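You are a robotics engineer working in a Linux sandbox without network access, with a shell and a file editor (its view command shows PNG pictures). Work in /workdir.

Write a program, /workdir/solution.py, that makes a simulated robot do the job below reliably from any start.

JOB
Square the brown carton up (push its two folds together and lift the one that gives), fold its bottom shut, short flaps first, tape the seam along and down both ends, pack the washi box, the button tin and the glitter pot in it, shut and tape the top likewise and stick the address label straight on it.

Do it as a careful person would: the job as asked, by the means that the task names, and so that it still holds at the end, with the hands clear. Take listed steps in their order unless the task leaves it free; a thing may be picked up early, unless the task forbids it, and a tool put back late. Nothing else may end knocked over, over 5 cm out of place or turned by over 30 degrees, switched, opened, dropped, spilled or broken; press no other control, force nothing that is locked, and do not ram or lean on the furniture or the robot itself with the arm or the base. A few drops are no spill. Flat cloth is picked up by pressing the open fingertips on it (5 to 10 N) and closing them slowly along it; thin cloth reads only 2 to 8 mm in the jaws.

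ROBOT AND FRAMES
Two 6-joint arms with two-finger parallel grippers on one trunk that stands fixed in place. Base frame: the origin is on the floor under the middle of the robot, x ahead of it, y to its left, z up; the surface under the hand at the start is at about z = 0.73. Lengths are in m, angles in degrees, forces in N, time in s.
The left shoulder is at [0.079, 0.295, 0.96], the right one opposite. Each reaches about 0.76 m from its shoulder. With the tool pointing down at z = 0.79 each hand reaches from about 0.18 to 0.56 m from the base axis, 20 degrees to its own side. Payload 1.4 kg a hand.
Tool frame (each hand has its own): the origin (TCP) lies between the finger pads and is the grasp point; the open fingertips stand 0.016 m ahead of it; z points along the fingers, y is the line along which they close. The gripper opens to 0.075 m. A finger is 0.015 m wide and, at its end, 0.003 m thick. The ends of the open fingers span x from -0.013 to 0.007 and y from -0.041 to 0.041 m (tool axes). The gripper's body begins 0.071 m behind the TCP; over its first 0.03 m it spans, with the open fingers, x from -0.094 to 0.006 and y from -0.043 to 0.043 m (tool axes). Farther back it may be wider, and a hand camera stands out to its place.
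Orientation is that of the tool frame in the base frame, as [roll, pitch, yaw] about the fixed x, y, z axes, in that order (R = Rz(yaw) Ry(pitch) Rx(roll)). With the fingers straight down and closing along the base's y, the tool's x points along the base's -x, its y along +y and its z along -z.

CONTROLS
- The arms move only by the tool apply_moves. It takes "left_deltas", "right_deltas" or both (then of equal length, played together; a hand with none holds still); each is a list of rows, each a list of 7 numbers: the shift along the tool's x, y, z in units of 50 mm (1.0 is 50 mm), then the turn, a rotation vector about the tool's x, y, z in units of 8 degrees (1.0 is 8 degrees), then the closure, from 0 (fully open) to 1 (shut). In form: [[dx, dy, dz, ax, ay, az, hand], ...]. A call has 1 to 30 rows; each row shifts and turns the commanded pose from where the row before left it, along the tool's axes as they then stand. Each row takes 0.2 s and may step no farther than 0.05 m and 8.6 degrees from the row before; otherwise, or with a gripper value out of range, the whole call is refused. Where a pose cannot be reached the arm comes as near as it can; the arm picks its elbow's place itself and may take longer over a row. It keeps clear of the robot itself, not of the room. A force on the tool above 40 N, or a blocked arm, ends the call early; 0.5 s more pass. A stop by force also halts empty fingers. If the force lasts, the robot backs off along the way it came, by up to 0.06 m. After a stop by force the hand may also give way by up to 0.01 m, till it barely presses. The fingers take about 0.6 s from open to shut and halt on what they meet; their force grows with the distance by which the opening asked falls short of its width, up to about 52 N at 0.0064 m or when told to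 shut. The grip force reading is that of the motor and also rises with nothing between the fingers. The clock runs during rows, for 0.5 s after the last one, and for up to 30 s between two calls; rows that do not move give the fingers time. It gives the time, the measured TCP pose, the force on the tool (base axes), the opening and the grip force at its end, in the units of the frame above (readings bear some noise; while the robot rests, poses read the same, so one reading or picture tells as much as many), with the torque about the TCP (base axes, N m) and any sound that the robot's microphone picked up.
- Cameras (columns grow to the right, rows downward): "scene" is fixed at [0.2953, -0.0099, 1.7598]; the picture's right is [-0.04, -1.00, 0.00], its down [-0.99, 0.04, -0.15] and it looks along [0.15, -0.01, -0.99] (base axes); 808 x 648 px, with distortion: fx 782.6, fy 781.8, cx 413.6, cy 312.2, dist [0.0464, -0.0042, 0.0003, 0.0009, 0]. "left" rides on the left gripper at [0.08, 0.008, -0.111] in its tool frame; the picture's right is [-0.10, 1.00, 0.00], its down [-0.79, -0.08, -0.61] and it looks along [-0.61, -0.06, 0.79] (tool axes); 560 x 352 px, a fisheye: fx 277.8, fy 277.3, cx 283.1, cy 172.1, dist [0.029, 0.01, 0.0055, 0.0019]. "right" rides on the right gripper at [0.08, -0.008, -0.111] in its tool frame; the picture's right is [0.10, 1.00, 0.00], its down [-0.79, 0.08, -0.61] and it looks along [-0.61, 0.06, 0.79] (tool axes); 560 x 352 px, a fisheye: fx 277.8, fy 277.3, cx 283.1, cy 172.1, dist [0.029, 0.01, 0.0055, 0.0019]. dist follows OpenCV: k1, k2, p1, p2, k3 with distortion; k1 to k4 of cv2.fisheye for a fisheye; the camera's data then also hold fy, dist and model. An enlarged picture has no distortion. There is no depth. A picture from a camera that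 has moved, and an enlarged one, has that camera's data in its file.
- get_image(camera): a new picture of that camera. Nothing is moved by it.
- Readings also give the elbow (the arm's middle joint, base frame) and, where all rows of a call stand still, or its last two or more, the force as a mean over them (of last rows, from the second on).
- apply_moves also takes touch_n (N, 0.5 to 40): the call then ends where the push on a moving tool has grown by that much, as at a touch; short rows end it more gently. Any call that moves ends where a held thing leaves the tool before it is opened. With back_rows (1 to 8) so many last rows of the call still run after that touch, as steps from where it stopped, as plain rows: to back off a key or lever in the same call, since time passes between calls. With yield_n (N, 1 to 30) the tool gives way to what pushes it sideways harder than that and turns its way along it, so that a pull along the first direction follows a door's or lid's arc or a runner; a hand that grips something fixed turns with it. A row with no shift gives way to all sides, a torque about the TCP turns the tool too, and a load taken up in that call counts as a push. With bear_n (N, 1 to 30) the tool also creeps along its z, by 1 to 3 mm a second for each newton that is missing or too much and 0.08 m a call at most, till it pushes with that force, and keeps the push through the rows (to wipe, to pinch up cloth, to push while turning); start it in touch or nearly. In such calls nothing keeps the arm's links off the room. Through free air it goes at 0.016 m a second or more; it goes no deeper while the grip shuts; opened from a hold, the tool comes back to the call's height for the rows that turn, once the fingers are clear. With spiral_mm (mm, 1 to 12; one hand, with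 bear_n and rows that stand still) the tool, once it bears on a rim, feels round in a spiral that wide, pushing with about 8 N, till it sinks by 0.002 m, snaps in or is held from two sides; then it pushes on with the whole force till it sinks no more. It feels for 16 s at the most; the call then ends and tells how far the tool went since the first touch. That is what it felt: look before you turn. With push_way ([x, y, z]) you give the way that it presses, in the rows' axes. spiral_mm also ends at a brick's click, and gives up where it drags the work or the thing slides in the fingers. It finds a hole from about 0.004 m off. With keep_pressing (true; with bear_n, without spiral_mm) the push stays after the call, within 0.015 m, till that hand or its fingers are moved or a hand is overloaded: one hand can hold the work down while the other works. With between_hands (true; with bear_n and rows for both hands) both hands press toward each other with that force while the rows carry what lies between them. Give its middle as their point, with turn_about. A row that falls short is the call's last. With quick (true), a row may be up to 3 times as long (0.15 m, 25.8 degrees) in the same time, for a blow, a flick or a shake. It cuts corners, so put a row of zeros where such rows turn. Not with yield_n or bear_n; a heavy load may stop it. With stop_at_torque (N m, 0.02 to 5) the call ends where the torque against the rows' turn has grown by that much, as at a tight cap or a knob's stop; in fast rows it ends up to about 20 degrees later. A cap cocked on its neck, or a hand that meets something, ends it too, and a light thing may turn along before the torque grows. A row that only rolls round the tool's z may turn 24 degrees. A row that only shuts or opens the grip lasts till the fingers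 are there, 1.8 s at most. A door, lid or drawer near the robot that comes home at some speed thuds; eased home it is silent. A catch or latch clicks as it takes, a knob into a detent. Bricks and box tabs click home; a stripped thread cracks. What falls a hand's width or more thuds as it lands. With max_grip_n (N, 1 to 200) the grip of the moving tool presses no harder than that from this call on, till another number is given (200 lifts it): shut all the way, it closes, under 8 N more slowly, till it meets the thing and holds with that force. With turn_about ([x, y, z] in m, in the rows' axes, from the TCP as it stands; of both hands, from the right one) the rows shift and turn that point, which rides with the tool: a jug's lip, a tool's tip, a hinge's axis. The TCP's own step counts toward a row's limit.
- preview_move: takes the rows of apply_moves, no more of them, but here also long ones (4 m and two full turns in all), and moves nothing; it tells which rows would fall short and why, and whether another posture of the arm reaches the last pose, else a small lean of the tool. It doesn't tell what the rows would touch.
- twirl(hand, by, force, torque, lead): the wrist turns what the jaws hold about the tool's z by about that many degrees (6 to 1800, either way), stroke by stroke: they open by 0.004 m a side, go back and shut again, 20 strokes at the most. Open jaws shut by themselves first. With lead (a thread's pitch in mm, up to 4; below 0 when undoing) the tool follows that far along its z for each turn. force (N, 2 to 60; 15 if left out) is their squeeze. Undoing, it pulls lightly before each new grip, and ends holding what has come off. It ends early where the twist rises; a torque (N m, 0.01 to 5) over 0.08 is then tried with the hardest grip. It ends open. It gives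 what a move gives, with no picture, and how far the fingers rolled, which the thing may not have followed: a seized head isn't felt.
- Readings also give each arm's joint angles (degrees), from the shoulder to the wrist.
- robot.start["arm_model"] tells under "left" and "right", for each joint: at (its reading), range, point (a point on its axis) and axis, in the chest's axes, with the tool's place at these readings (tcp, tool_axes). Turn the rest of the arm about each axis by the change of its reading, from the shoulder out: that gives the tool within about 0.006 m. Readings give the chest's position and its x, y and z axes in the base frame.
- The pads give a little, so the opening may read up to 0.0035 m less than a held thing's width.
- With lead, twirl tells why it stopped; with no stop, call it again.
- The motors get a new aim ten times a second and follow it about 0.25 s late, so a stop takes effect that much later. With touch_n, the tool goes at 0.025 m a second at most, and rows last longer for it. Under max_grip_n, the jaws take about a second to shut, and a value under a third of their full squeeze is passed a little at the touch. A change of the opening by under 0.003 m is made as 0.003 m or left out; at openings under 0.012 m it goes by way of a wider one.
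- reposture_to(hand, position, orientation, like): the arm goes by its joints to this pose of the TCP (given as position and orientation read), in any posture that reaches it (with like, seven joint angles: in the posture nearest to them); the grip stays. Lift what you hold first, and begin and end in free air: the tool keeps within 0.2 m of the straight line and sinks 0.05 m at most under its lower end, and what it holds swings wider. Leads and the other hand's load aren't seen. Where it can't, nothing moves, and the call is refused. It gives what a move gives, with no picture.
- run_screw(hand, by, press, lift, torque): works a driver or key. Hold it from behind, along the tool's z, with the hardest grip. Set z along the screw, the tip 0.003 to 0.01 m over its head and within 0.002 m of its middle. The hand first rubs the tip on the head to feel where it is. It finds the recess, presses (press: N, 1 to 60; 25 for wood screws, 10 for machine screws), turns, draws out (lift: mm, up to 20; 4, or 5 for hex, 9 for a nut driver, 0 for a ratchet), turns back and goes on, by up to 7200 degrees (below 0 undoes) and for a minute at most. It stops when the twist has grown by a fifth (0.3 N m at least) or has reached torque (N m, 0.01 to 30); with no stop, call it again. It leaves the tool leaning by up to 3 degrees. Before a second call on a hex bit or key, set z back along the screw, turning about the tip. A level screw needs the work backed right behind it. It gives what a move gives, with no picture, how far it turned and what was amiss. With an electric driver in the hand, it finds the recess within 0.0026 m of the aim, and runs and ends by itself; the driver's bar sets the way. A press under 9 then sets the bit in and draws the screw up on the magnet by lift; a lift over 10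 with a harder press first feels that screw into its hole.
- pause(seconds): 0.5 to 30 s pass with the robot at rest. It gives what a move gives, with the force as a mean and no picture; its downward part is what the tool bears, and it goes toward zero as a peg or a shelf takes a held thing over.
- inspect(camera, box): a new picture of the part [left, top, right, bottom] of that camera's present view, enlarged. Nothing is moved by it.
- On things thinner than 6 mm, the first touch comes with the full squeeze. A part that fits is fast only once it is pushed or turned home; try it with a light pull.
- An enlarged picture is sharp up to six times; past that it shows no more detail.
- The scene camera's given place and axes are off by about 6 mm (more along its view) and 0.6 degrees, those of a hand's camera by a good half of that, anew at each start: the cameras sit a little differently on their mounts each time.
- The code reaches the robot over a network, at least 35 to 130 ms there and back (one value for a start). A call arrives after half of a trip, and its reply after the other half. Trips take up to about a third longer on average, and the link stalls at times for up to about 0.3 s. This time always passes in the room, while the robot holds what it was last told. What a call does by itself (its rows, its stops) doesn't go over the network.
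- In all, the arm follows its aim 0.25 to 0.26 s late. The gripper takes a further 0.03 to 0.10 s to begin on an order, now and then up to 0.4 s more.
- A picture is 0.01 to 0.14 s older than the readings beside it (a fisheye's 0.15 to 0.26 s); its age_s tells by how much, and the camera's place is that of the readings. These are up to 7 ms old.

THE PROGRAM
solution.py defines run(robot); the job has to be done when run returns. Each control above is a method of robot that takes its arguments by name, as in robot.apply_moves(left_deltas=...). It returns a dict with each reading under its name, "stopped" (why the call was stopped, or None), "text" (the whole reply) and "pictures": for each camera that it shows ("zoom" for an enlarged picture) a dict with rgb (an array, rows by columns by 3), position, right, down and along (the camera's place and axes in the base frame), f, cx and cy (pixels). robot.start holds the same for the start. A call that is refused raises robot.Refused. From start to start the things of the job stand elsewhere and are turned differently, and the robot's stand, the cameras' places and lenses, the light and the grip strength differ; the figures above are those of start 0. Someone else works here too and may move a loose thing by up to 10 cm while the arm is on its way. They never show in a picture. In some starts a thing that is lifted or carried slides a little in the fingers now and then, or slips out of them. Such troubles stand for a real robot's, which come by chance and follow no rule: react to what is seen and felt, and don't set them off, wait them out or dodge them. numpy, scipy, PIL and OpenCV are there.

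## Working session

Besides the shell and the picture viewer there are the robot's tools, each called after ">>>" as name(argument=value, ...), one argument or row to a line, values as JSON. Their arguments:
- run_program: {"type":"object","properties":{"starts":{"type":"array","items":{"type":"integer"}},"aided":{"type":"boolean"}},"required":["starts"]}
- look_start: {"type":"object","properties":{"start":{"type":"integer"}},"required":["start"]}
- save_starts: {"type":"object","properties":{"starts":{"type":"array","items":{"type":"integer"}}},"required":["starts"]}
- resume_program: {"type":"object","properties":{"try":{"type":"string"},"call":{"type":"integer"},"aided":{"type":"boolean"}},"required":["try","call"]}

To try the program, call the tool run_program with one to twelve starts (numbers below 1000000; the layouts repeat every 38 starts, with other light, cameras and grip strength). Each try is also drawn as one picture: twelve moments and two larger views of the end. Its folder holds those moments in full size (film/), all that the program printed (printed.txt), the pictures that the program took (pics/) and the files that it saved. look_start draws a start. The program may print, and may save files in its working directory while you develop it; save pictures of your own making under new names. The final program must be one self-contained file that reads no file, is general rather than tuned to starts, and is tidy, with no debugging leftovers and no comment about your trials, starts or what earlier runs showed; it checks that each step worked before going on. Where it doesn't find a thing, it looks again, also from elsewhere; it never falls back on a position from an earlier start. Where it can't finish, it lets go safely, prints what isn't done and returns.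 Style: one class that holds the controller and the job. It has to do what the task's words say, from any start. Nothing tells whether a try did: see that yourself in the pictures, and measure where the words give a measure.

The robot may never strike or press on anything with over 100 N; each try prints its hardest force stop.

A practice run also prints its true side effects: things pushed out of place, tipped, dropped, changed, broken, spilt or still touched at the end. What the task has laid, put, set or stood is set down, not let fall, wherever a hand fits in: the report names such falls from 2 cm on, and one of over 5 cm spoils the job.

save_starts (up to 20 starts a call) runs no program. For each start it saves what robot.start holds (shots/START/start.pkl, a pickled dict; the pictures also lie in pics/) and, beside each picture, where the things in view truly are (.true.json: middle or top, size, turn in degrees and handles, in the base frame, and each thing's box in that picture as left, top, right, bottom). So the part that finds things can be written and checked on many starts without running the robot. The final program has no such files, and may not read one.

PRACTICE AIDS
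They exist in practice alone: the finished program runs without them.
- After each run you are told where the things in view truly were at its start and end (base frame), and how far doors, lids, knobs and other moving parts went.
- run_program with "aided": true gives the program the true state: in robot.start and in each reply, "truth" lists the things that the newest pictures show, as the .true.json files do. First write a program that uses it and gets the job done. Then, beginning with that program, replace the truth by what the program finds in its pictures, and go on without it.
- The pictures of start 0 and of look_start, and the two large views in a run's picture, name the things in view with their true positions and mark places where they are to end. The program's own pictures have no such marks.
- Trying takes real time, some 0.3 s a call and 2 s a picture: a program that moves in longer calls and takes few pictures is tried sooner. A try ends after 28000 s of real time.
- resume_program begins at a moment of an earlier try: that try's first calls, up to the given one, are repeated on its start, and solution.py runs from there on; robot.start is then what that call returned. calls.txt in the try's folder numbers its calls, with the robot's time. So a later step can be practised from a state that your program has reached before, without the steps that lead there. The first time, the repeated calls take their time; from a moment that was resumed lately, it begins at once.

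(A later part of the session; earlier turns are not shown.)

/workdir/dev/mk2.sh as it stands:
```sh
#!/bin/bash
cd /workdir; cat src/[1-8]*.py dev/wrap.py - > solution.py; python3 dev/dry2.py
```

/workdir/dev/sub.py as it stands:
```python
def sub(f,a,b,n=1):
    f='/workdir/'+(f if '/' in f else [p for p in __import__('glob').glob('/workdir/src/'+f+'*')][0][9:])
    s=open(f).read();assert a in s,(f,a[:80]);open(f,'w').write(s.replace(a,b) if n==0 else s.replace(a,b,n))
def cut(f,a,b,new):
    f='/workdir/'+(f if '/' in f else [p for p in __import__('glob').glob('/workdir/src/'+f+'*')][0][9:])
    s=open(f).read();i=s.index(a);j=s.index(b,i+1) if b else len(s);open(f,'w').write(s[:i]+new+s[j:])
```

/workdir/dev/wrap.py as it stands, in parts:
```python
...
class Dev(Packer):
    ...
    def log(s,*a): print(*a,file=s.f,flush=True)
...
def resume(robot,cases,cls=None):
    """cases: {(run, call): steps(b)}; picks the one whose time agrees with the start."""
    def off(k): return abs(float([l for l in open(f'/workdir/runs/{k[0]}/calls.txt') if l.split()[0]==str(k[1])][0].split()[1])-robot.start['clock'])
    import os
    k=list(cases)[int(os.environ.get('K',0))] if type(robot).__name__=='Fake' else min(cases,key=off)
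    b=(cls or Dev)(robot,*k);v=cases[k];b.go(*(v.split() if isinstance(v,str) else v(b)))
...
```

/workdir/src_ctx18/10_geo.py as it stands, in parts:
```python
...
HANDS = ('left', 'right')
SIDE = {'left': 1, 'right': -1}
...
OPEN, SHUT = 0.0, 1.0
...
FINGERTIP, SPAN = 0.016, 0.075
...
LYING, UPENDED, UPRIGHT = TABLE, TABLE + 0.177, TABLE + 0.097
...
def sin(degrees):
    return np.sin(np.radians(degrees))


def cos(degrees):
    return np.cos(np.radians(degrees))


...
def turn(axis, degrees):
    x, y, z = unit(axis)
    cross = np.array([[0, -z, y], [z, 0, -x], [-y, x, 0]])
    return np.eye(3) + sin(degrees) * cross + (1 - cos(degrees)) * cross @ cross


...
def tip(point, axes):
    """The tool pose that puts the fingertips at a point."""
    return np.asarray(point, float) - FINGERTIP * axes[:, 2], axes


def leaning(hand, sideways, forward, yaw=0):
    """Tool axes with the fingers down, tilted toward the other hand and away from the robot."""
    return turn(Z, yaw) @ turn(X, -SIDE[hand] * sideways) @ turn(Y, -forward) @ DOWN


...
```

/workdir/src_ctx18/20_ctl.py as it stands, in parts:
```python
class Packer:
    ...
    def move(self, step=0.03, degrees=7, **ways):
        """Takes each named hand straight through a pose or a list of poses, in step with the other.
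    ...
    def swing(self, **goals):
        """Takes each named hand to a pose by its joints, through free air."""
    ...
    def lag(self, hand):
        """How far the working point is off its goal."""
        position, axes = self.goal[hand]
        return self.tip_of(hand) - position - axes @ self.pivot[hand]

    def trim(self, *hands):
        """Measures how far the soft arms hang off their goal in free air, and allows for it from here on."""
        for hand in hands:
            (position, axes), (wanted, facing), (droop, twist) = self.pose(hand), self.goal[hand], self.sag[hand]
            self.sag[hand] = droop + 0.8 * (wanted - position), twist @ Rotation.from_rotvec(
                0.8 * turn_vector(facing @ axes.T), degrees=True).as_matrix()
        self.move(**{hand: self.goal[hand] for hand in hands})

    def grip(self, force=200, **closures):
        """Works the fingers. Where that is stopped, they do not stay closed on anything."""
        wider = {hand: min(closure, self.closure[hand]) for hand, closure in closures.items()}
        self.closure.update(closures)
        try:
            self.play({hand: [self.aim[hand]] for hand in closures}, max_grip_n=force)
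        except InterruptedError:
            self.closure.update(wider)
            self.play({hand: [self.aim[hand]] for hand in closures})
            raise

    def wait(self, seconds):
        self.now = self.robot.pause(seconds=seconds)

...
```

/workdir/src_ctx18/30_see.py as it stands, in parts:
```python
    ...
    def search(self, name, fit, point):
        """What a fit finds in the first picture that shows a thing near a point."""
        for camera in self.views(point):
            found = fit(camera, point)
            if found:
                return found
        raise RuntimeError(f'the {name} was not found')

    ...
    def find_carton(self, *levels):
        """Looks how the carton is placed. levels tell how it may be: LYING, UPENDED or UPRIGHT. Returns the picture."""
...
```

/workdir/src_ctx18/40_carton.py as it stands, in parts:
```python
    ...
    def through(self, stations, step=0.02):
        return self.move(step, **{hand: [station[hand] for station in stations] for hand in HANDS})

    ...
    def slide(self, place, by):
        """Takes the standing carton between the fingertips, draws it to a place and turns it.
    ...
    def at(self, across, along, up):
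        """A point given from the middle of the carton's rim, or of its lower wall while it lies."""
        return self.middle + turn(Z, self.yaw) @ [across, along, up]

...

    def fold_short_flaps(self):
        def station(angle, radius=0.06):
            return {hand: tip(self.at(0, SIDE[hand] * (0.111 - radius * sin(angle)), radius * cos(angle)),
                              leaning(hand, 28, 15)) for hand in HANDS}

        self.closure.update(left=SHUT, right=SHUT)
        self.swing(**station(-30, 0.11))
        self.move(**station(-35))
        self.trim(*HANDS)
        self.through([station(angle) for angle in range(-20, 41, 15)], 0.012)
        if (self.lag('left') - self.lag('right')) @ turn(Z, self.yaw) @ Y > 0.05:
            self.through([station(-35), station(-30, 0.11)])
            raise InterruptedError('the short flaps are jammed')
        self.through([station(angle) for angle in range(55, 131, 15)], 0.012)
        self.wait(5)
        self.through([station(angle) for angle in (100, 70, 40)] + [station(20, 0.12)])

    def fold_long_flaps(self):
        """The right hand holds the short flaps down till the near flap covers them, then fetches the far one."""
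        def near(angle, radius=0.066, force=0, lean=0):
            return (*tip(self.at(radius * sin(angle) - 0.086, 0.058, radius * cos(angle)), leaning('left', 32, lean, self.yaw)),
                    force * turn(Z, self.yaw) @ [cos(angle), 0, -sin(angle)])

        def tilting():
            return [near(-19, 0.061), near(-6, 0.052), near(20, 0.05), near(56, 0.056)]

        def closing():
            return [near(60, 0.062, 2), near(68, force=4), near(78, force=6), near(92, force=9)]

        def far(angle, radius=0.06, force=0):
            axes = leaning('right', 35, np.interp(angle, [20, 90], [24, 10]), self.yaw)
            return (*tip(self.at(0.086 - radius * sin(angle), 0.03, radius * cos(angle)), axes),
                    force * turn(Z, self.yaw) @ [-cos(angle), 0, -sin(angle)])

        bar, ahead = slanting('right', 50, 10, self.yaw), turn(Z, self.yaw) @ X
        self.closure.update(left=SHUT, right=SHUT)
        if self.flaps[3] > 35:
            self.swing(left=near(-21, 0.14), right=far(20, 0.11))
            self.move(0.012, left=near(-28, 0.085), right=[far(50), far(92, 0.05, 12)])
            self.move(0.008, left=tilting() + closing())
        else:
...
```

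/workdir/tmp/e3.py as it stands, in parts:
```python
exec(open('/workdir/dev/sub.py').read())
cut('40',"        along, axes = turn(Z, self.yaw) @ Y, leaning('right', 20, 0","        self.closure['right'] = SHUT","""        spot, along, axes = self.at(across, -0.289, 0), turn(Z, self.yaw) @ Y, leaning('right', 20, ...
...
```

>>> resume_program(
  try="112_start167",
  call=484,
  aided=true,
)

```text
start 167: the program ran to its end; ended at 1042 s after 22 calls; force stops 0; side effects: none; picture: runs/114_start167/film.png
truly, at the start (base frame, m): brown carton middle [0.434, -0.145, 0.732], turned -90.0 degrees; washi box middle [0.461, 0.101, 0.75], turned -81.0 degrees; brown carton inside top [0.391, -0.145, 0.813], turned -90.0 degrees; button tin middle [0.535, 0.163, 0.752], turned -68.0 degrees; glitter pot middle [0.553, 0.075, 0.761], turned -78.0 degrees; address label middle [0.658, 0.143, 0.811], turned -78.0 degrees; brown carton left bottom flap middle [0.349, -0.115, 0.738], turned to 0.0 degrees (shut 90.0, open 0.0); brown carton front bottom flap middle [0.345, -0.145, 0.732], turned to 0.0 degrees (shut 90.0, open 0.0); brown carton left wall middle [0.434, -0.115, 0.738], turned to 2.0 degrees (shut 90.0, open 0.0); brown carton back bottom flap middle [0.345, -0.305, 0.741], turned to 0.0 degrees (shut 90.0, open 0.0); brown carton back wall middle [0.434, -0.305, 0.741], turned to 178.0 degrees (shut 90.0, open 0.0); brown carton left top flap middle [0.518, -0.115, 0.738], turned to 0.0 degrees (shut 90.0, open 0.0); brown carton front top flap middle [0.522, -0.145, 0.732], turned to 0.0 degrees (shut 90.0, open 0.0); brown carton back top flap middle [0.522, -0.305, 0.741], turned to 0.0 degrees (shut 90.0, open 0.0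); card mat middle [0.588, 0.128, 0.733], turned -78.0 degrees; carton leaflet middle [0.728, -0.22, 0.863], turned -90.0 degrees
truly, at the end (base frame, m): brown carton middle [0.355, -0.175, 0.78], turned 104.0 degrees; washi box middle [0.417, -0.179, 0.75], turned 106.0 degrees; brown carton inside top [0.434, -0.154, 0.738], turned 104.0 degrees; button tin middle [0.392, -0.087, 0.753], turned -10.0 degrees; glitter pot middle [0.46, -0.139, 0.758], turned 60.0 degrees; address label middle [0.658, 0.143, 0.811], turned -78.0 degrees
truly, parts that move: brown carton left bottom flap turns from 90 (shut) to 0 (open) degrees: 0 at the start, 0 to 116.8 on the way, 89.7 at the end; brown carton front bottom flap turns from 90 (shut) to 0 (open) degrees: 0 at the start, -2.5 to 90.3 on the way, 90 at the end; brown carton left wall turns from 90 (shut) to 0 (open) degrees: 2 at the start, 2 to 135 on the way, 89.5 at the end; brown carton back bottom flap turns from 90 (shut) to 0 (open) degrees: 0 at the start, -17.6 to 90.3 on the way, 90 at the end; brown carton back wall turns from 90 (shut) to 0 (open) degrees: 178 at the start, 45 to 178 on the way, 90.5 at the end; brown carton left top flap turns from 90 (shut) to 0 (open) degrees: 0 at the start, 0 to 109.2 on the way, 65.3 at the end; brown carton front top flap turns from 90 (shut) to 0 (open) degrees: 0 at the start, -1.3 to 4.3 on the way, 1.1 at the end; brown carton back top flap turns from 90 (shut) to 0 (open) degrees: 0 at the start, -14.6 to 7.5 on the way, -1.3 at the end
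(1,) [108.6, 91.7] [61.9, 91.7] [62.0, 91.7]
(10,) [108.8, 91.7] [65.0, 91.7] [65.0, 91.7]
(20,) [108.8, 91.7] [65.1, 91.7] [65.1, 91.7]
(30,) [109.0, 91.7] [65.2, 91.7] [65.1, 91.7]
(30, 30) [109.1, 91.7] [65.3, 91.7] [65.3, 91.7]
```

```bash
cd /workdir && export OMP_NUM_THREADS=1 && cat > tmp/e.py <<'E'
exec(open('/workdir/dev/sub.py').read())
cut('40',"    def fold_short_flaps(self):",None,'''    def fold_short_flaps(self):
        """Bends the short flaps in with the inner fingers; those of the bottom so far that they spring back to level."""
        def station(angle, further=0):
            radius = further + np.interp(angle, [40, 90, 150], [0.06, 0.05, 0.06])
            axes = {hand: leaning(hand, np.interp(angle, [90, 150], [28, 20]), 15, self.yaw) for hand in HANDS}
            return {hand: tip(self.at(0, SIDE[hand] * (0.111 - radius * sin(angle)), radius * cos(angle))
                              + SIDE[hand] * SPAN / 2 * axes[hand][:, 1], axes[hand]) for hand in HANDS}

        deepest = 152 if self.level == UPENDED else 122
        self.closure.update(left=OPEN, right=OPEN)
        self.swing(**station(-20, 0.06))
        self.move(**station(-30))
        self.trim(*HANDS)
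        self.through([station(angle) for angle in range(-20, 41, 15)], 0.012)
        if (self.lag('left') - self.lag('right')) @ turn(Z, self.yaw) @ Y > 0.05:
            self.through([station(-30), station(-20, 0.06)])
            raise InterruptedError('the short flaps are jammed')
        self.through([station(angle) for angle in np.linspace(55, deepest, 7)], 0.012)
        self.wait(10)
        self.through([station(angle) for angle in np.linspace(deepest, 40, 5)] + [station(20, 0.07)])

    def near_flap(self, angle, radius=0.066, force=0, lean=0):
        """Pose and push of the left hand on the near long flap."""
        return (*tip(self.at(radius * sin(angle) - 0.086, 0.058, radius * cos(angle)), leaning('left', 32, lean, self.yaw)),
                force * turn(Z, self.yaw) @ [cos(angle), 0, -sin(angle)])

    def far_flap(self, angle, radius=0.06, force=0):
        """Pose and push of the right hand on the far long flap."""
        axes = leaning('right', 35, np.interp(angle, [20, 90], [24, 10]), self.yaw)
        return (*tip(self.at(0.086 - radius * sin(angle), 0.03, radius * cos(angle)), axes),
                force * turn(Z, self.yaw) @ [-cos(angle), 0, -sin(angle)])

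    def fold_both_long_flaps(self):
        """Folds the long flaps against each other, so that the light carton does not slide."""
        near, far = self.near_flap, self.far_flap
        self.closure.update(left=SHUT, right=SHUT)
        self.swing(left=near(-21, 0.14), right=far(-18, 0.12))
        self.move(left=near(-33, 0.085), right=far(-36, 0.072))
        self.trim(*HANDS)
        for left, right in ((near(-19, 0.061, 1), far(-4, force=1)), (near(-6, 0.052, 2), far(12, force=2)),
                            (near(20, 0.05, 2), far(32, force=2)), (near(56, 0.056, 3), far(56, force=3)),
                            (near(74, 0.06, 5), far(74, 0.056, 5)), (near(92, 0.06, 9), far(92, 0.052, 9))):
            self.move(0.008, left=left, right=right)
        self.wait(10)
        self.move(left=near(25, 0.1, lean=15), right=far(20, 0.11))

    def fold_long_flaps(self):
        """The right hand holds the short flaps down till the near flap covers them, then fetches the far one."""
        def tilting():
            return [near(-19, 0.061), near(-6, 0.052), near(20, 0.05), near(56, 0.056)]

        def closing():
            return [near(60, 0.062, 2), near(68, force=4), near(78, force=6), near(92, force=9)]

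        if self.level == UPENDED and np.ptp(self.flaps[2:]) < 30:
            return self.fold_both_long_flaps()
        near, far = self.near_flap, self.far_flap
''' + open('/workdir/src_ctx18/40_carton.py').read().split("force * turn(Z, self.yaw) @ [-cos(angle), 0, -sin(angle)])\n\n")[1])
E
python3 tmp/e.py; for r in 112_start168 112_start163 112_start159 106_start118 112_start167; do echo $r $(grep "fold_shor:sw l" runs/$r/log.txt | awk '{print $1}'); done
cat > tmp/m.py <<'E'
def run(robot):
    resume(robot,{('112_start168',122):'fold',('112_start163',124):'fold',('106_start118',167):'fold',('112_start167',479):'fold'})
E
for k in 0 3; do K=$k dev/mk2.sh < tmp/m.py 2>&1 | tail -8; done
```

```text
112_start168 123
112_start163 125
112_start159 138 478
106_start118 160
112_start167 109 480
STOP the carton could not be brought into place
dry ok 63 calls 143 s
eased call 1 right 9 [-42.  68.  22. 108.  51. -43.] 0.997
dry ok 32 calls 69 s
```

```bash
cd /workdir && export OMP_NUM_THREADS=1 && cat > tmp/m.py <<'E'
B=lambda b:[lambda:b.find_carton(UPENDED),'fold']
def run(robot):
    resume(robot,{('112_start168',122):B,('112_start163',124):B,('106_start118',159):B,('112_start167',479):'find_carton fold'})
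E
for k in 0 2 3; do K=$k dev/mk2.sh < tmp/m.py 2>&1 | tail -8; done
```

```text
dry ok 18 calls 40 s
eased call 8 right 10 [-22.  58.  14. 108.  59. -26.] 1.04
eased call 15 right 6 [ 4. 59. 14. 82. 56. 11.] 1.037
dry ok 25 calls 54 s
dry ok 25 calls 52 s
```

>>> resume_program(
  try="112_start168",
  call=122,
  aided=true,
)

```text
start 168: the program ran to its end; ended at 256 s after 23 calls; force stops 0; side effects: none; picture: runs/115_start168/film.png
truly, at the start (base frame, m): brown carton middle [0.384, -0.13, 0.732], turned -91.0 degrees; washi box middle [0.348, 0.21, 0.75], turned -100.0 degrees; brown carton inside top [0.342, -0.129, 0.813], turned -91.0 degrees; button tin middle [0.438, 0.243, 0.752], turned -87.0 degrees; glitter pot middle [0.427, 0.154, 0.761], turned -97.0 degrees; address label middle [0.549, 0.184, 0.811], turned -97.0 degrees; brown carton left bottom flap middle [0.3, -0.098, 0.738], turned to 0.0 degrees (shut 90.0, open 0.0); brown carton front bottom flap middle [0.296, -0.128, 0.732], turned to 0.0 degrees (shut 90.0, open 0.0); card mat middle [0.477, 0.193, 0.733], turned -97.0 degrees; brown carton left wall middle [0.385, -0.1, 0.738], turned to 2.0 degrees (shut 90.0, open 0.0); brown carton back bottom flap middle [0.292, -0.288, 0.741], turned to 0.0 degrees (shut 90.0, open 0.0); label feeder middle [0.574, 0.181, 0.773], turned -97.0 degrees; brown carton left top flap middle [0.47, -0.102, 0.738], turned to 0.0 degrees (shut 90.0, open 0.0); brown carton back wall middle [0.381, -0.29, 0.741], turned to 178.0 degrees (shut 90.0, open 0.0); brown carton front top flap middle [0.473, -0.132, 0.732], turned to 0.0 degrees (shut 90.0, open 0.0); brown carton right bottom flap middle [0.295,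 -0.318, 0.735], turned to -0.0 degrees (shut 90.0, open 0.0)
truly, at the end (base frame, m): brown carton middle [0.351, -0.13, 0.859], turned -93.0 degrees; washi box middle [0.348, 0.21, 0.75], turned -100.0 degrees; brown carton inside top [0.432, -0.134, 0.901], turned -93.0 degrees; button tin middle [0.438, 0.243, 0.752], turned -87.0 degrees; glitter pot middle [0.427, 0.154, 0.761], turned -97.0 degrees; address label middle [0.549, 0.184, 0.811], turned -97.0 degrees; card mat middle [0.477, 0.193, 0.733], turned -97.0 degrees; brown carton left wall middle [0.439, -0.026, 0.859], turned to 87.6 degrees (shut 90.0, open 0.0); brown carton left bottom flap middle [0.435, -0.067, 0.904], turned to 88.8 degrees (shut 90.0, open 0.0); label feeder middle [0.574, 0.181, 0.773], turned -97.0 degrees; brown carton front bottom flap middle [0.383, -0.132, 0.932], turned to 53.0 degrees (shut 90.0, open 0.0)
truly, parts that move: brown carton left bottom flap turns from 90 (shut) to 0 (open) degrees: 0 at the start, 0 to 142.5 on the way, 88.8 at the end; brown carton front bottom flap turns from 90 (shut) to 0 (open) degrees: 0 at the start, -1.7 to 90.3 on the way, 53 at the end; brown carton left wall turns from 90 (shut) to 0 (open) degrees: 2 at the start, 2 to 135 on the way, 87.6 at the end; brown carton back bottom flap turns from 90 (shut) to 0 (open) degrees: 0 at the start, -13 to 85 on the way, 49.3 at the end; brown carton left top flap turns from 90 (shut) to 0 (open) degrees: 0 at the start, 0 to 1 on the way, 1 at the end; brown carton back wall turns from 90 (shut) to 0 (open) degrees: 178 at the start, 45 to 178 on the way, 92.4 at the end; brown carton front top flap turns from 90 (shut) to 0 (open) degrees: 0 at the start, -3.1 to 1.6 on the way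, 0.9 at the end; brown carton right bottom flap turns from 90 (shut) to 0 (open) degrees: -0 at the start, -0 to 139.2 on the way, 88.8 at the end
```

>>> resume_program(
  try="112_start163",
  call=124,
  aided=true,
)

```text
start 163: the program ran to its end; ended at 310 s after 44 calls; force stops 0; side effects: none; picture: runs/116_start163/film.png
truly, at the start (base frame, m): brown carton middle [0.439, -0.093, 0.732], turned -73.0 degrees; washi box middle [0.505, 0.118, 0.75], turned 35.0 degrees; brown carton inside top [0.399, -0.106, 0.813], turned -73.0 degrees; button tin middle [0.417, 0.157, 0.752], turned 48.0 degrees; glitter pot middle [0.488, 0.213, 0.761], turned 38.0 degrees; address label middle [0.38, 0.276, 0.811], turned 38.0 degrees; brown carton left bottom flap middle [0.349, -0.089, 0.738], turned to 0.0 degrees (shut 90.0, open 0.0); brown carton front bottom flap middle [0.354, -0.119, 0.732], turned to 0.0 degrees (shut 90.0, open 0.0); brown carton left wall middle [0.431, -0.065, 0.738], turned to 2.0 degrees (shut 90.0, open 0.0); label feeder middle [0.363, 0.297, 0.773], turned 38.0 degrees; card mat middle [0.424, 0.22, 0.733], turned 38.0 degrees; brown carton left top flap middle [0.512, -0.04, 0.738], turned to 0.0 degrees (shut 90.0, open 0.0); brown carton back bottom flap middle [0.401, -0.272, 0.741], turned to 0.0 degrees (shut 90.0, open 0.0); brown carton front top flap middle [0.524, -0.068, 0.732], turned to 0.0 degrees (shut 90.0, open 0.0); brown carton back wall middle [0.486, -0.246, 0.741], turned to 178.0 degrees (shut 90.0, open 0.0); brown carton back top flap middle [0.571, -0.221, 0.741], turned to 0.0 degrees (shut 90.0, open 0.0)
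truly, at the end (base frame, m): brown carton middle [0.354, -0.148, 0.859], turned -85.0 degrees; washi box middle [0.505, 0.118, 0.75], turned 35.0 degrees; brown carton inside top [0.435, -0.141, 0.901], turned -85.0 degrees; button tin middle [0.417, 0.157, 0.752], turned 48.0 degrees; glitter pot middle [0.488, 0.213, 0.761], turned 38.0 degrees; address label middle [0.38, 0.276, 0.811], turned 38.0 degrees; label feeder middle [0.363, 0.297, 0.773], turned 38.0 degrees; card mat middle [0.424, 0.22, 0.733], turned 38.0 degrees; brown carton left wall middle [0.427, -0.033, 0.859], turned to 87.6 degrees (shut 90.0, open 0.0); brown carton left bottom flap middle [0.428, -0.073, 0.904], turned to 88.8 degrees (shut 90.0, open 0.0); brown carton left top flap middle [0.427, -0.033, 0.774], turned to 0.0 degrees (shut 90.0, open 0.0)
truly, parts that move: brown carton left bottom flap turns from 90 (shut) to 0 (open) degrees: 0 at the start, 0 to 144.4 on the way, 88.8 at the end; brown carton front bottom flap turns from 90 (shut) to 0 (open) degrees: 0 at the start, -2.1 to 90.3 on the way, 53.1 at the end; brown carton left wall turns from 90 (shut) to 0 (open) degrees: 2 at the start, 2 to 135 on the way, 87.6 at the end; brown carton left top flap turns from 90 (shut) to 0 (open) degrees: 0 at the start, 0 to 0 on the way, 0 at the end; brown carton back bottom flap turns from 90 (shut) to 0 (open) degrees: 0 at the start, -15.2 to 90.3 on the way, 53 at the end; brown carton front top flap turns from 90 (shut) to 0 (open) degrees: 0 at the start, -5.4 to 2.4 on the way, 0.3 at the end; brown carton back wall turns from 90 (shut) to 0 (open) degrees: 178 at the start, 45 to 178 on the way, 92.4 at the end; brown carton back top flap turns from 90 (shut) to 0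 (open) degrees: 0 at the start, 0 to 7.6 on the way, 0.5 at the end
```

>>> resume_program(
  try="106_start118",
  call=159,
  aided=true,
)

```text
start 118: the program ran to its end; ended at 556 s after 123 calls; force stops 0; side effects: none; picture: runs/117_start118/film.png
truly, at the start (base frame, m): brown carton middle [0.491, -0.227, 0.732], turned -67.0 degrees; washi box middle [0.673, 0.046, 0.75], turned 78.0 degrees; brown carton inside top [0.452, -0.243, 0.813], turned -67.0 degrees; button tin middle [0.582, 0.015, 0.752], turned 91.0 degrees; glitter pot middle [0.596, 0.104, 0.761], turned 81.0 degrees; address label middle [0.474, 0.078, 0.811], turned 81.0 degrees; brown carton left bottom flap middle [0.401, -0.232, 0.738], turned to 0.0 degrees (shut 90.0, open 0.0); brown carton front bottom flap middle [0.409, -0.262, 0.732], turned to 0.0 degrees (shut 90.0, open 0.0); brown carton left wall middle [0.479, -0.199, 0.738], turned to 2.0 degrees (shut 90.0, open 0.0); label feeder middle [0.448, 0.082, 0.773], turned 81.0 degrees; brown carton left top flap middle [0.557, -0.166, 0.738], turned to 0.0 degrees (shut 90.0, open 0.0); brown carton front top flap middle [0.573, -0.192, 0.732], turned to 0.0 degrees (shut 90.0, open 0.0); brown carton back bottom flap middle [0.471, -0.409, 0.741], turned to 0.0 degrees (shut 90.0, open 0.0); brown carton back wall middle [0.553, -0.374, 0.741], turned to 178.0 degrees (shut 90.0, open 0.0); card mat middle [0.545, 0.067, 0.733], turned 81.0 degrees; brown carton back top flap middle [0.635, -0.34, 0.741], turned to 0.0 degrees (shut 90.0, open 0.0)
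truly, at the end (base frame, m): brown carton middle [0.381, -0.228, 0.858], turned -80.0 degrees; washi box middle [0.673, 0.046, 0.75], turned 78.0 degrees; brown carton inside top [0.461, -0.215, 0.901], turned -80.0 degrees; button tin middle [0.582, 0.015, 0.752], turned 91.0 degrees; glitter pot middle [0.596, 0.104, 0.761], turned 81.0 degrees; address label middle [0.474, 0.078, 0.811], turned 81.0 degrees; label feeder middle [0.448, 0.082, 0.773], turned 81.0 degrees
truly, parts that move: brown carton left bottom flap turns from 90 (shut) to 0 (open) degrees: 0 at the start, 0 to 133.3 on the way, 87.4 at the end; brown carton front bottom flap turns from 90 (shut) to 0 (open) degrees: 0 at the start, 0 to 90.3 on the way, 53.1 at the end; brown carton left wall turns from 90 (shut) to 0 (open) degrees: 2 at the start, 2 to 135 on the way, 90 at the end; brown carton left top flap turns from 90 (shut) to 0 (open) degrees: 0 at the start, -0.8 to 2.3 on the way, 1 at the end; brown carton front top flap turns from 90 (shut) to 0 (open) degrees: 0 at the start, -18.9 to 18.1 on the way, 7.5 at the end; brown carton back bottom flap turns from 90 (shut) to 0 (open) degrees: 0 at the start, -22.3 to 90.3 on the way, 52.9 at the end; brown carton back wall turns from 90 (shut) to 0 (open) degrees: 178 at the start, 45 to 178 on the way, 90 at the end; brown carton back top flap turns from 90 (shut) to 0 (open) degrees: 0 at the start, -0.2 to 19.2 on the way, 6.7 at the end
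```

```bash
cd /workdir && cat > dev/fl <<'E'
#!/bin/bash
# compact log: dev/fl RUN FROM TO  (lag and force of each hand, flap angles of the upper end)
cd /workdir; python3 - "$@" <<'P'
import sys,re
run,a,b=sys.argv[1],int(sys.argv[2]),int(sys.argv[3]);on=False;cur=None;line='';lev=sys.argv[4] if len(sys.argv)>4 else 'B'
for l in open(f'runs/{run}/log.txt'):
    l=re.sub(r'\[ +','[',re.sub(r' +',' ',l)).strip()
    m=re.match(r'(\d+) ',l)
    if m: on=a<=int(m.group(1))<=b
    if not on: continue
    m=re.match(r'(\d+) \d+ (\S+) (\w) (\[.*?\]) e (\[.*?\]) \[.*?\] F (\[.*?\]) o (\d+) m (-?\d+)(.*)',l)
    w=re.match(r'wall (\S+) B \[(.*?)\] T \[(.*?)\] \[(.*?)\] (\S+) (\S+)',l)
    if m:
        if m.group(1)!=cur: line and print(line);line=f'{m.group(1)} {m.group(2)[-7:]}';cur=m.group(1)
        q=re.search(r'up to (\d+)',m.group(9))
        line+=f' {m.group(3)} e{m.group(5)} F{m.group(6)}'+(f' m{m.group(8)}' if int(m.group(8))<5 else '')+(' L'+q.group(1) if q and m.group(3)=='r' else ' STOP' if 'stopped' in m.group(9) else '')
    elif w: line+=f" | {w.group(2+(lev=='T'))} {w.group(4).replace('0.','')} {w.group(5)[:-2]}"
    elif l.startswith(('carton','trouble')):
        line and print(line);line=l[:70];cur=None
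        if l.startswith('carton'): lev=l[7]
print(line)
P
E
chmod +x dev/fl; dev/fl 115_start168 126 145 | grep -v park; dev/fl 116_start163 128 170 | grep -v -E "park|slide|:sw|:tr"; dev/fl 117_start118 160 190 | grep -v -E "park|slide|:sw|:tr"; dev/sm 117_start118 "^ carton"
```

```text
126 shor:tr l e[1 -2 0] F[0 1 1] r e[1 0 -1] F[-1 0 -2]
127 shor:th l e[0 1 0] F[-5 7 3] r e[5 -2 0] F[3 -5 4] | 43,41,-2,-2 431,-135,901 -88
128 shor:th l e[6 -14 8] F[0 -1 5] r e[2 12 7] F[-2 1 5] | 140,137,-2,-2 431,-14,901 -89
130 shor:th l e[8 -5 1] F[-5 3 -3] r e[10 -1 0] F[-4 1 -2] | 86,84,-2,-2 433,-138,901 -89
carton B [426 -147] 1 88 [86 86 0 0] err [-5 -7] 0.7
133 both:sw l e[2 -1 -1] F[-1 1 -1] r e[3 1 1] F[-4 0 -1]
134 both:mo l e[-1 3 -5] F[5 -4 1] r e[-2 -1 -3] F[5 1 1]
135 both:tr l e[1 -2 -2] F[4 -2 0] r e[1 -1 -3] F[7 1 1]
136 both:mo l e[0 -4 9] F[-5 4 3] r e[7 0 0] F[8 1 1] | 86,84,7,7 425,-14,901 -89
137 both:mo l e[0 -4 11] F[-8 6 5] r e[11 2 4] F[9 0 2] | 86,84,17,13 424,-141,901 -90
138 both:mo l e[-3 -4 8] F[-8 4 2] r e[17 2 8] F[6 -1 6] | 86,84,33,21 422,-142,901 -91
139 both:mo l e[-9 -5 8] F[-10 3 3] r e[23 4 13] F[2 0 7] | 88,87,52,32 424,-142,901 -91
140 both:mo l e[-13 -5 13] F[-11 6 16] r e[37 5 16] F[7 -2 11] | 88,88,60,33 428,-142,901 -91
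141 both:mo l e[-15 -6 8] F[-9 2 13] r e[40 5 11] F[2 -1 12] | 90,90,90,72 436,-142,901 -91
143 both:mo l e[-1 -3 0] F[4 -4 1] r e[4 3 0] F[1 0 -2] | 89,89,53,49 432,-134,901 -93
carton B [427 -142] -3 90 [90 90 52 50] err [-4 -7] 0.9
129 shor:th l e[0 -1 3] F[-5 7 3] r e[5 -3 1] F[3 -5 4] | 40,37,-2,-2 426,-126,901 -91
130 shor:th l e[5 -16 9] F[0 -3 3] r e[3 14 8] F[0 5 4] | 143,132,-2,-2 426,-133,901 -92
132 shor:th l e[9 -7 2] F[-5 4 -2] r e[9 -3 1] F[-4 0 -2] | 87,81,-2,-2 427,-132,901 -92
carton B [424 -143] -2 88 [86 74 -2 -2] err [-1 -9] 1.2
136 both:mo l e[-5 5 -3] F[3 -3 0] r e[-6 -2 -2] F[-1 0 1]
138 both:mo l e[1 -5 9] F[-6 6 4] r e[8 2 2] F[8 -1 2] | 87,81,7,7 427,-133,901 -92
139 both:mo l e[0 -6 11] F[-4 4 7] r e[13 2 4] F[9 0 2] | 87,81,18,13 424,-135,901 -92
140 both:mo l e[-16 -4 14] F[-11 4 10] r e[30 1 11] F[12 -1 4] | 87,81,22,13 424,-135,901 -93
141 both:mo l e[-31 -3 25] F[-12 9 19] r e[56 -1 25] F[10 -4 14] | 87,82,31,11 429,-135,901 -92
142 both:mo l e[-24 -4 24] F[-7 8 22] r e[68 0 36] F[4 -8 24] | 89,85,48,5 43,-134,901 -92
143 both:mo l e[-26 0 12] F[-10 8 19] r e[52 6 18] F[6 -1 15] | 88,88,63,45 443,-135,901 -96
145 both:mo l e[-1 -5 1] F[5 -4 3] r e[8 4 2] F[1 0 -1] | 87,85,36,24 424,-134,901 -100
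carton B [421 -142] -10 89 [86 90 36 24] err [-2 -8] 1.2
149 lide:mo l e[-6 2 -1] F[0 -1 1] r e[-4 0 0] F[0 -1 1]
151 lide:mo l e[4 4 -2] F[-5 7 3] r e[1 -7 -6] F[3 -8 1] | 87,85,36,24 425,-14,901 -100
152 lide:th l e[4 0 -3] F[4 -3 -1] r e[6 -1 -2] F[-5 3 0] | 87,85,36,24 436,-146,901 -83
153 lide:mo l e[10 -4 0] F[-1 -2 -2] r e[9 -3 -6] F[1 0 -1]
carton B [434 -154] 7 89 [86 90 36 24] err [-1 -8] 0.9
157 both:mo l e[-5 5 -4] F[2 -4 1] r e[-6 -3 -6] F[9 1 1]
159 both:mo l e[3 -2 4] F[-2 1 1] r e[2 0 0] F[7 0 1]
160 both:mo l e[9 -3 4] F[-4 3 0] r e[0 0 -1] F[6 0 1]
161 both:mo l e[7 -4 4] F[-6 4 -2] r e[7 2 2] F[6 0 1] | 87,86,40,31 434,-147,901 -84
162 both:mo l e[-1 -7 7] F[-8 3 1] r e[17 3 10] F[1 0 5] | 88,88,59,42 434,-147,901 -84
163 both:mo l e[-5 -7 5] F[-8 2 5] r e[19 5 10] F[2 0 7] | 89,89,76,57 434,-147,901 -84
164 both:mo l e[-6 -8 9] F[-2 1 15] r e[13 2 3] F[-3 0 5] | 90,90,90,90 435,-146,901 -84
166 both:mo l e[2 -6 4] F[3 -3 2] r e[5 2 3] F[0 0 -2] | 89,89,53,53 435,-141,901 -85
carton B [433 -151] 5 88 [88 88 52 54] err [0 -9] 1.1
carton B [491 -194] -3 90 [0 0 0 -4] err [2 5] 0.3 | 0,0,0,-5 49,-199,901 -93
162 shor:mo l e[-4 2 1] F[0 1 2] r e[-7 3 -1] F[7 -2 1]
164 shor:th l e[1 9 -4] F[-6 10 0] r e[3 -8 -2] F[6 -7 3] | 40,44,0,-5 492,-197,901 -94
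165 shor:th l e[8 -12 3] F[8 -6 2] r e[2 8 7] F[-2 2 4] | 133,134,0,-5 494,-201,901 -96
167 shor:th l e[5 -2 -7] F[0 -1 -3] m4 r e[8 -4 0] F[-6 2 -3] | 80,82,0,-5 495,-2,901 -95
carton B [498 -194] -5 91 [78 90 -2 -4] err [3 6] 0.0
171 both:mo l e[-4 2 3] F[-1 1 2] r e[-5 0 2] F[-2 0 1]
173 both:mo l e[0 -1 4] F[-7 5 2] r e[3 1 -4] F[9 1 2] | 80,82,7,1 479,-2,901 -96
174 both:mo l e[2 -3 6] F[1 -1 8] r e[5 1 -3] F[8 0 1] | 80,82,17,12 48,-202,901 -97
175 both:mo l e[-16 -2 11] F[-12 6 9] r e[19 -1 4] F[4 0 -2] | 81,82,18,15 482,-204,901 -97
176 both:mo l e[-29 -5 25] F[-10 8 23] r e[47 -4 20] F[13 -1 13] | 82,83,21,18 497,-206,9 -98
177 both:mo l e[-32 -9 31] F[-14 11 26] m3 r e[55 -4 28] F[6 -4 22] | 83,84,24,21 507,-208,897 -98
178 both:mo l e[-14 -5 5] F[-2 2 17] r e[39 -5 4] F[2 -1 10] | 90,90,90,19 479,-204,901 -100
180 both:mo l e[5 -4 -5] F[1 -1 -3] r e[0 2 -5] F[4 0 0] | 86,88,53,11 454,-2,901 -106
carton B [454 -193] -16 91 [82 90 54 10] err [0 7] 0.3
184 lide:mo l e[-4 4 -2] F[0 0 2] r e[-7 3 1] F[-1 -1 2]
186 lide:mo l e[15 15 -5] F[-3 13 4] r e[-1 -16 -10] F[0 -11 3] | 86,88,52,11 462,-199,901 -108
187 lide:th l e[2 0 -5] F[5 -3 -1] r e[5 -4 -1] F[-5 3 -1] | 86,88,52,11 475,-21,901 -80
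188 lide:mo l e[8 -6 1] F[0 -1 -2] r e[7 -4 -2] F[-5 4 -2] m4
carton B [471 -205] 11 91 [90 90 60 8] err [-5 6] 0.7
 carton B [491 -194] -3 90 [0 0 0 -4] err [2 5] 0.3
 carton B [498 -194] -5 91 [78 90 -2 -4] err [3 6] 0.0
 carton B [454 -193] -16 91 [82 90 54 10] err [0 7] 0.3
 carton B [471 -205] 11 91 [90 90 60 8] err [-5 6] 0.7
 carton B [406 -210] 7 89 [88 88 52 12] err [0 3] 0.3
 carton B [474 -205] 11 89 [90 86 52 12] err [2 5] 0.6
 carton B [430 -212] 0 90 [88 88 54 12] err [0 6] 0.1
 carton B [473 -206] 11 90 [88 88 52 14] err [2 7] 0.8
 carton B [432 -211] 0 91 [88 88 54 12] err [1 8] 0.5
 carton B [471 -206] 11 92 [88 90 52 12] err [1 7] -0.3
 carton B [463 -210] 10 90 [88 88 52 54] err [2 5] -0.2
```

```bash
cd /workdir && export OMP_NUM_THREADS=1 && cat > tmp/e.py <<'E'
exec(open('/workdir/dev/sub.py').read())
sub('20','''    def grip(self''','''    def urge(self, *hands):
        """Has the hands push harder, so that they make up their lag against something springy."""
        self.move(0.008, **{hand: (*self.goal[hand], self.push[hand] - 350 * self.lag(hand).clip(-0.018, 0.018)) for hand in hands})

    def grip(self''')
sub('40','''            return {hand: tip(self.at(0, SIDE[hand] * (0.111 - radius * sin(angle)), radius * cos(angle))
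                              + SIDE[hand] * SPAN / 2 * axes[hand][:, 1], axes[hand]) for hand in HANDS}
''','''            return {hand: (*tip(self.at(0, SIDE[hand] * (0.111 - radius * sin(angle)), radius * cos(angle))
                                + SIDE[hand] * SPAN / 2 * axes[hand][:, 1], axes[hand]), 0 * Z) for hand in HANDS}
''')
sub('40','''        self.wait(10)
        self.through([station(angle) for angle in np.linspace(deepest''','''        for _ in range(2 * (self.level == UPENDED)):
            self.urge(*HANDS)
        self.wait(10)
        self.through([station(angle) for angle in np.linspace(deepest''')
sub('40','deepest = 152','deepest = 155')
sub('40','[28, 20]), 15, self.yaw)','[28, 16]), 15, self.yaw)')
sub('40','''far(-4, force=1)), (near(-6, 0.052, 2), far(12, force=2)),
                            (near(20, 0.05, 2), far(32, force=2)), (near(56, 0.056, 3), far(56, force=3)),
                            (near(74, 0.06, 5), far(74, 0.056, 5))''','''far(-4, force=2)), (near(-6, 0.052, 2), far(12, force=4)),
                            (near(20, 0.05, 2), far(32, force=5)), (near(56, 0.056, 3), far(56, force=6)),
                            (near(74, 0.06, 5), far(74, 0.056, 7))''')
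E
python3 tmp/e.py; for k in 0 2 3; do K=$k dev/mk2.sh < tmp/m.py 2>&1 | tail -8; done
```

```text
dry ok 20 calls 41 s
eased call 8 right 10 [-22.  58.  14. 108.  59. -26.] 1.04
eased call 17 right 6 [ 4. 59. 14. 82. 56. 11.] 1.037
dry ok 27 calls 56 s
dry ok 25 calls 52 s
```

>>> resume_program(
  try="112_start163",
  call=124,
  aided=true,
)

```text
start 163: the program ran to its end; ended at 263 s after 25 calls; force stops 0; side effects: none; picture: runs/118_start163/film.png
truly, at the start (base frame, m): brown carton middle [0.439, -0.093, 0.732], turned -73.0 degrees; washi box middle [0.505, 0.118, 0.75], turned 35.0 degrees; brown carton inside top [0.399, -0.106, 0.813], turned -73.0 degrees; button tin middle [0.417, 0.157, 0.752], turned 48.0 degrees; glitter pot middle [0.488, 0.213, 0.761], turned 38.0 degrees; address label middle [0.38, 0.276, 0.811], turned 38.0 degrees; brown carton left bottom flap middle [0.349, -0.089, 0.738], turned to 0.0 degrees (shut 90.0, open 0.0); brown carton front bottom flap middle [0.354, -0.119, 0.732], turned to 0.0 degrees (shut 90.0, open 0.0); brown carton left wall middle [0.431, -0.065, 0.738], turned to 2.0 degrees (shut 90.0, open 0.0); label feeder middle [0.363, 0.297, 0.773], turned 38.0 degrees; card mat middle [0.424, 0.22, 0.733], turned 38.0 degrees; brown carton left top flap middle [0.512, -0.04, 0.738], turned to 0.0 degrees (shut 90.0, open 0.0); brown carton back bottom flap middle [0.401, -0.272, 0.741], turned to 0.0 degrees (shut 90.0, open 0.0); brown carton front top flap middle [0.524, -0.068, 0.732], turned to 0.0 degrees (shut 90.0, open 0.0); brown carton back wall middle [0.486, -0.246, 0.741], turned to 178.0 degrees (shut 90.0, open 0.0); brown carton back top flap middle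 [0.571, -0.221, 0.741], turned to 0.0 degrees (shut 90.0, open 0.0)
truly, at the end (base frame, m): brown carton middle [0.341, -0.123, 0.859], turned -93.0 degrees; washi box middle [0.505, 0.118, 0.75], turned 35.0 degrees; brown carton inside top [0.422, -0.128, 0.901], turned -93.0 degrees; button tin middle [0.417, 0.157, 0.752], turned 48.0 degrees; glitter pot middle [0.488, 0.213, 0.761], turned 38.0 degrees; address label middle [0.38, 0.276, 0.811], turned 38.0 degrees; label feeder middle [0.363, 0.297, 0.773], turned 38.0 degrees; card mat middle [0.424, 0.22, 0.733], turned 38.0 degrees; brown carton left wall middle [0.429, -0.02, 0.859], turned to 87.6 degrees (shut 90.0, open 0.0); brown carton left bottom flap middle [0.425, -0.059, 0.896], turned to 100.8 degrees (shut 90.0, open 0.0); brown carton front bottom flap middle [0.373, -0.125, 0.931], turned to 53.3 degrees (shut 90.0, open 0.0); brown carton left top flap middle [0.429, -0.02, 0.774], turned to 0.0 degrees (shut 90.0, open 0.0)
truly, parts that move: brown carton left bottom flap turns from 90 (shut) to 0 (open) degrees: 0 at the start, 0 to 165.5 on the way, 100.8 at the end; brown carton front bottom flap turns from 90 (shut) to 0 (open) degrees: 0 at the start, -2.1 to 90.6 on the way, 53.3 at the end; brown carton left wall turns from 90 (shut) to 0 (open) degrees: 2 at the start, 2 to 90.5 on the way, 87.6 at the end; brown carton left top flap turns from 90 (shut) to 0 (open) degrees: 0 at the start, 0 to 0 on the way, 0 at the end; brown carton back bottom flap turns from 90 (shut) to 0 (open) degrees: 0 at the start, -1.7 to 90.7 on the way, 53.4 at the end; brown carton front top flap turns from 90 (shut) to 0 (open) degrees: 0 at the start, 0 to 2.3 on the way, 1.1 at the end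; brown carton back wall turns from 90 (shut) to 0 (open) degrees: 178 at the start, 89.5 to 178 on the way, 92.4 at the end; brown carton back top flap turns from 90 (shut) to 0 (open) degrees: 0 at the start, -0.2 to 1.3 on the way, 0.5 at the end
```

>>> resume_program(
  try="106_start118",
  call=159,
  aided=true,
)

```text
start 118: the program ran to its end; ended at 502 s after 100 calls; force stops 0; side effects: none; picture: runs/119_start118/film.png
truly, at the start (base frame, m): brown carton middle [0.491, -0.227, 0.732], turned -67.0 degrees; washi box middle [0.673, 0.046, 0.75], turned 78.0 degrees; brown carton inside top [0.452, -0.243, 0.813], turned -67.0 degrees; button tin middle [0.582, 0.015, 0.752], turned 91.0 degrees; glitter pot middle [0.596, 0.104, 0.761], turned 81.0 degrees; address label middle [0.474, 0.078, 0.811], turned 81.0 degrees; brown carton left bottom flap middle [0.401, -0.232, 0.738], turned to 0.0 degrees (shut 90.0, open 0.0); brown carton front bottom flap middle [0.409, -0.262, 0.732], turned to 0.0 degrees (shut 90.0, open 0.0); brown carton left wall middle [0.479, -0.199, 0.738], turned to 2.0 degrees (shut 90.0, open 0.0); label feeder middle [0.448, 0.082, 0.773], turned 81.0 degrees; brown carton left top flap middle [0.557, -0.166, 0.738], turned to 0.0 degrees (shut 90.0, open 0.0); brown carton front top flap middle [0.573, -0.192, 0.732], turned to 0.0 degrees (shut 90.0, open 0.0); brown carton back bottom flap middle [0.471, -0.409, 0.741], turned to 0.0 degrees (shut 90.0, open 0.0); brown carton back wall middle [0.553, -0.374, 0.741], turned to 178.0 degrees (shut 90.0, open 0.0); card mat middle [0.545, 0.067, 0.733], turned 81.0 degrees; brown carton back top flap middle [0.635, -0.34, 0.741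], turned to 0.0 degrees (shut 90.0, open 0.0)
truly, at the end (base frame, m): brown carton middle [0.377, -0.229, 0.858], turned -83.0 degrees; washi box middle [0.673, 0.046, 0.75], turned 78.0 degrees; brown carton inside top [0.458, -0.218, 0.901], turned -83.0 degrees; button tin middle [0.582, 0.015, 0.752], turned 91.0 degrees; glitter pot middle [0.596, 0.104, 0.761], turned 81.0 degrees; address label middle [0.474, 0.078, 0.811], turned 81.0 degrees; label feeder middle [0.448, 0.082, 0.773], turned 81.0 degrees
truly, parts that move: brown carton left bottom flap turns from 90 (shut) to 0 (open) degrees: 0 at the start, 0 to 157.4 on the way, 95 at the end; brown carton front bottom flap turns from 90 (shut) to 0 (open) degrees: 0 at the start, 0 to 90.5 on the way, 53.4 at the end; brown carton left wall turns from 90 (shut) to 0 (open) degrees: 2 at the start, 2 to 92.3 on the way, 90.2 at the end; brown carton left top flap turns from 90 (shut) to 0 (open) degrees: 0 at the start, 0 to 1.5 on the way, 1.4 at the end; brown carton front top flap turns from 90 (shut) to 0 (open) degrees: 0 at the start, -0.2 to 18.1 on the way, 7.8 at the end; brown carton back bottom flap turns from 90 (shut) to 0 (open) degrees: 0 at the start, -7.8 to 90.4 on the way, 53.1 at the end; brown carton back wall turns from 90 (shut) to 0 (open) degrees: 178 at the start, 87.7 to 178 on the way, 89.8 at the end; brown carton back top flap turns from 90 (shut) to 0 (open) degrees: 0 at the start, -4.6 to 3.7 on the way, 0.6 at the end
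```

>>> resume_program(
  try="112_start167",
  call=479,
  aided=true,
)

```text
start 167: the program ran to its end; ended at 916 s after 30 calls; force stops 0; side effects: none; picture: runs/120_start167/film.png
truly, at the start (base frame, m): brown carton middle [0.434, -0.145, 0.732], turned -90.0 degrees; washi box middle [0.461, 0.101, 0.75], turned -81.0 degrees; brown carton inside top [0.391, -0.145, 0.813], turned -90.0 degrees; button tin middle [0.535, 0.163, 0.752], turned -68.0 degrees; glitter pot middle [0.553, 0.075, 0.761], turned -78.0 degrees; address label middle [0.658, 0.143, 0.811], turned -78.0 degrees; brown carton left bottom flap middle [0.349, -0.115, 0.738], turned to 0.0 degrees (shut 90.0, open 0.0); brown carton front bottom flap middle [0.345, -0.145, 0.732], turned to 0.0 degrees (shut 90.0, open 0.0); brown carton left wall middle [0.434, -0.115, 0.738], turned to 2.0 degrees (shut 90.0, open 0.0); brown carton back bottom flap middle [0.345, -0.305, 0.741], turned to 0.0 degrees (shut 90.0, open 0.0); brown carton back wall middle [0.434, -0.305, 0.741], turned to 178.0 degrees (shut 90.0, open 0.0); brown carton left top flap middle [0.518, -0.115, 0.738], turned to 0.0 degrees (shut 90.0, open 0.0); brown carton front top flap middle [0.522, -0.145, 0.732], turned to 0.0 degrees (shut 90.0, open 0.0); brown carton back top flap middle [0.522, -0.305, 0.741], turned to 0.0 degrees (shut 90.0, open 0.0); card mat middle [0.588, 0.128, 0.733], turned -78.0 degrees; carton leaflet middle [0.728, -0.22, 0.863], turned -90.0 degrees
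truly, at the end (base frame, m): brown carton middle [0.355, -0.155, 0.78], turned 96.0 degrees; washi box middle [0.414, -0.169, 0.75], turned 97.0 degrees; brown carton inside top [0.436, -0.147, 0.738], turned 96.0 degrees; button tin middle [0.401, -0.074, 0.753], turned -18.0 degrees; glitter pot middle [0.463, -0.135, 0.759], turned 52.0 degrees; address label middle [0.658, 0.143, 0.811], turned -78.0 degrees
truly, parts that move: brown carton left bottom flap turns from 90 (shut) to 0 (open) degrees: 0 at the start, 0 to 116.8 on the way, 89.8 at the end; brown carton front bottom flap turns from 90 (shut) to 0 (open) degrees: 0 at the start, -2.5 to 90.3 on the way, 90.1 at the end; brown carton left wall turns from 90 (shut) to 0 (open) degrees: 2 at the start, 2 to 135 on the way, 89.4 at the end; brown carton back bottom flap turns from 90 (shut) to 0 (open) degrees: 0 at the start, -17.6 to 90.3 on the way, 90.1 at the end; brown carton back wall turns from 90 (shut) to 0 (open) degrees: 178 at the start, 45 to 178 on the way, 90.6 at the end; brown carton left top flap turns from 90 (shut) to 0 (open) degrees: 0 at the start, 0 to 110.9 on the way, 87.7 at the end; brown carton front top flap turns from 90 (shut) to 0 (open) degrees: 0 at the start, -0.8 to 90.3 on the way, 52.5 at the end; brown carton back top flap turns from 90 (shut) to 0 (open) degrees: 0 at the start, -1.5 to 90.3 on the way, 52 at the end
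```

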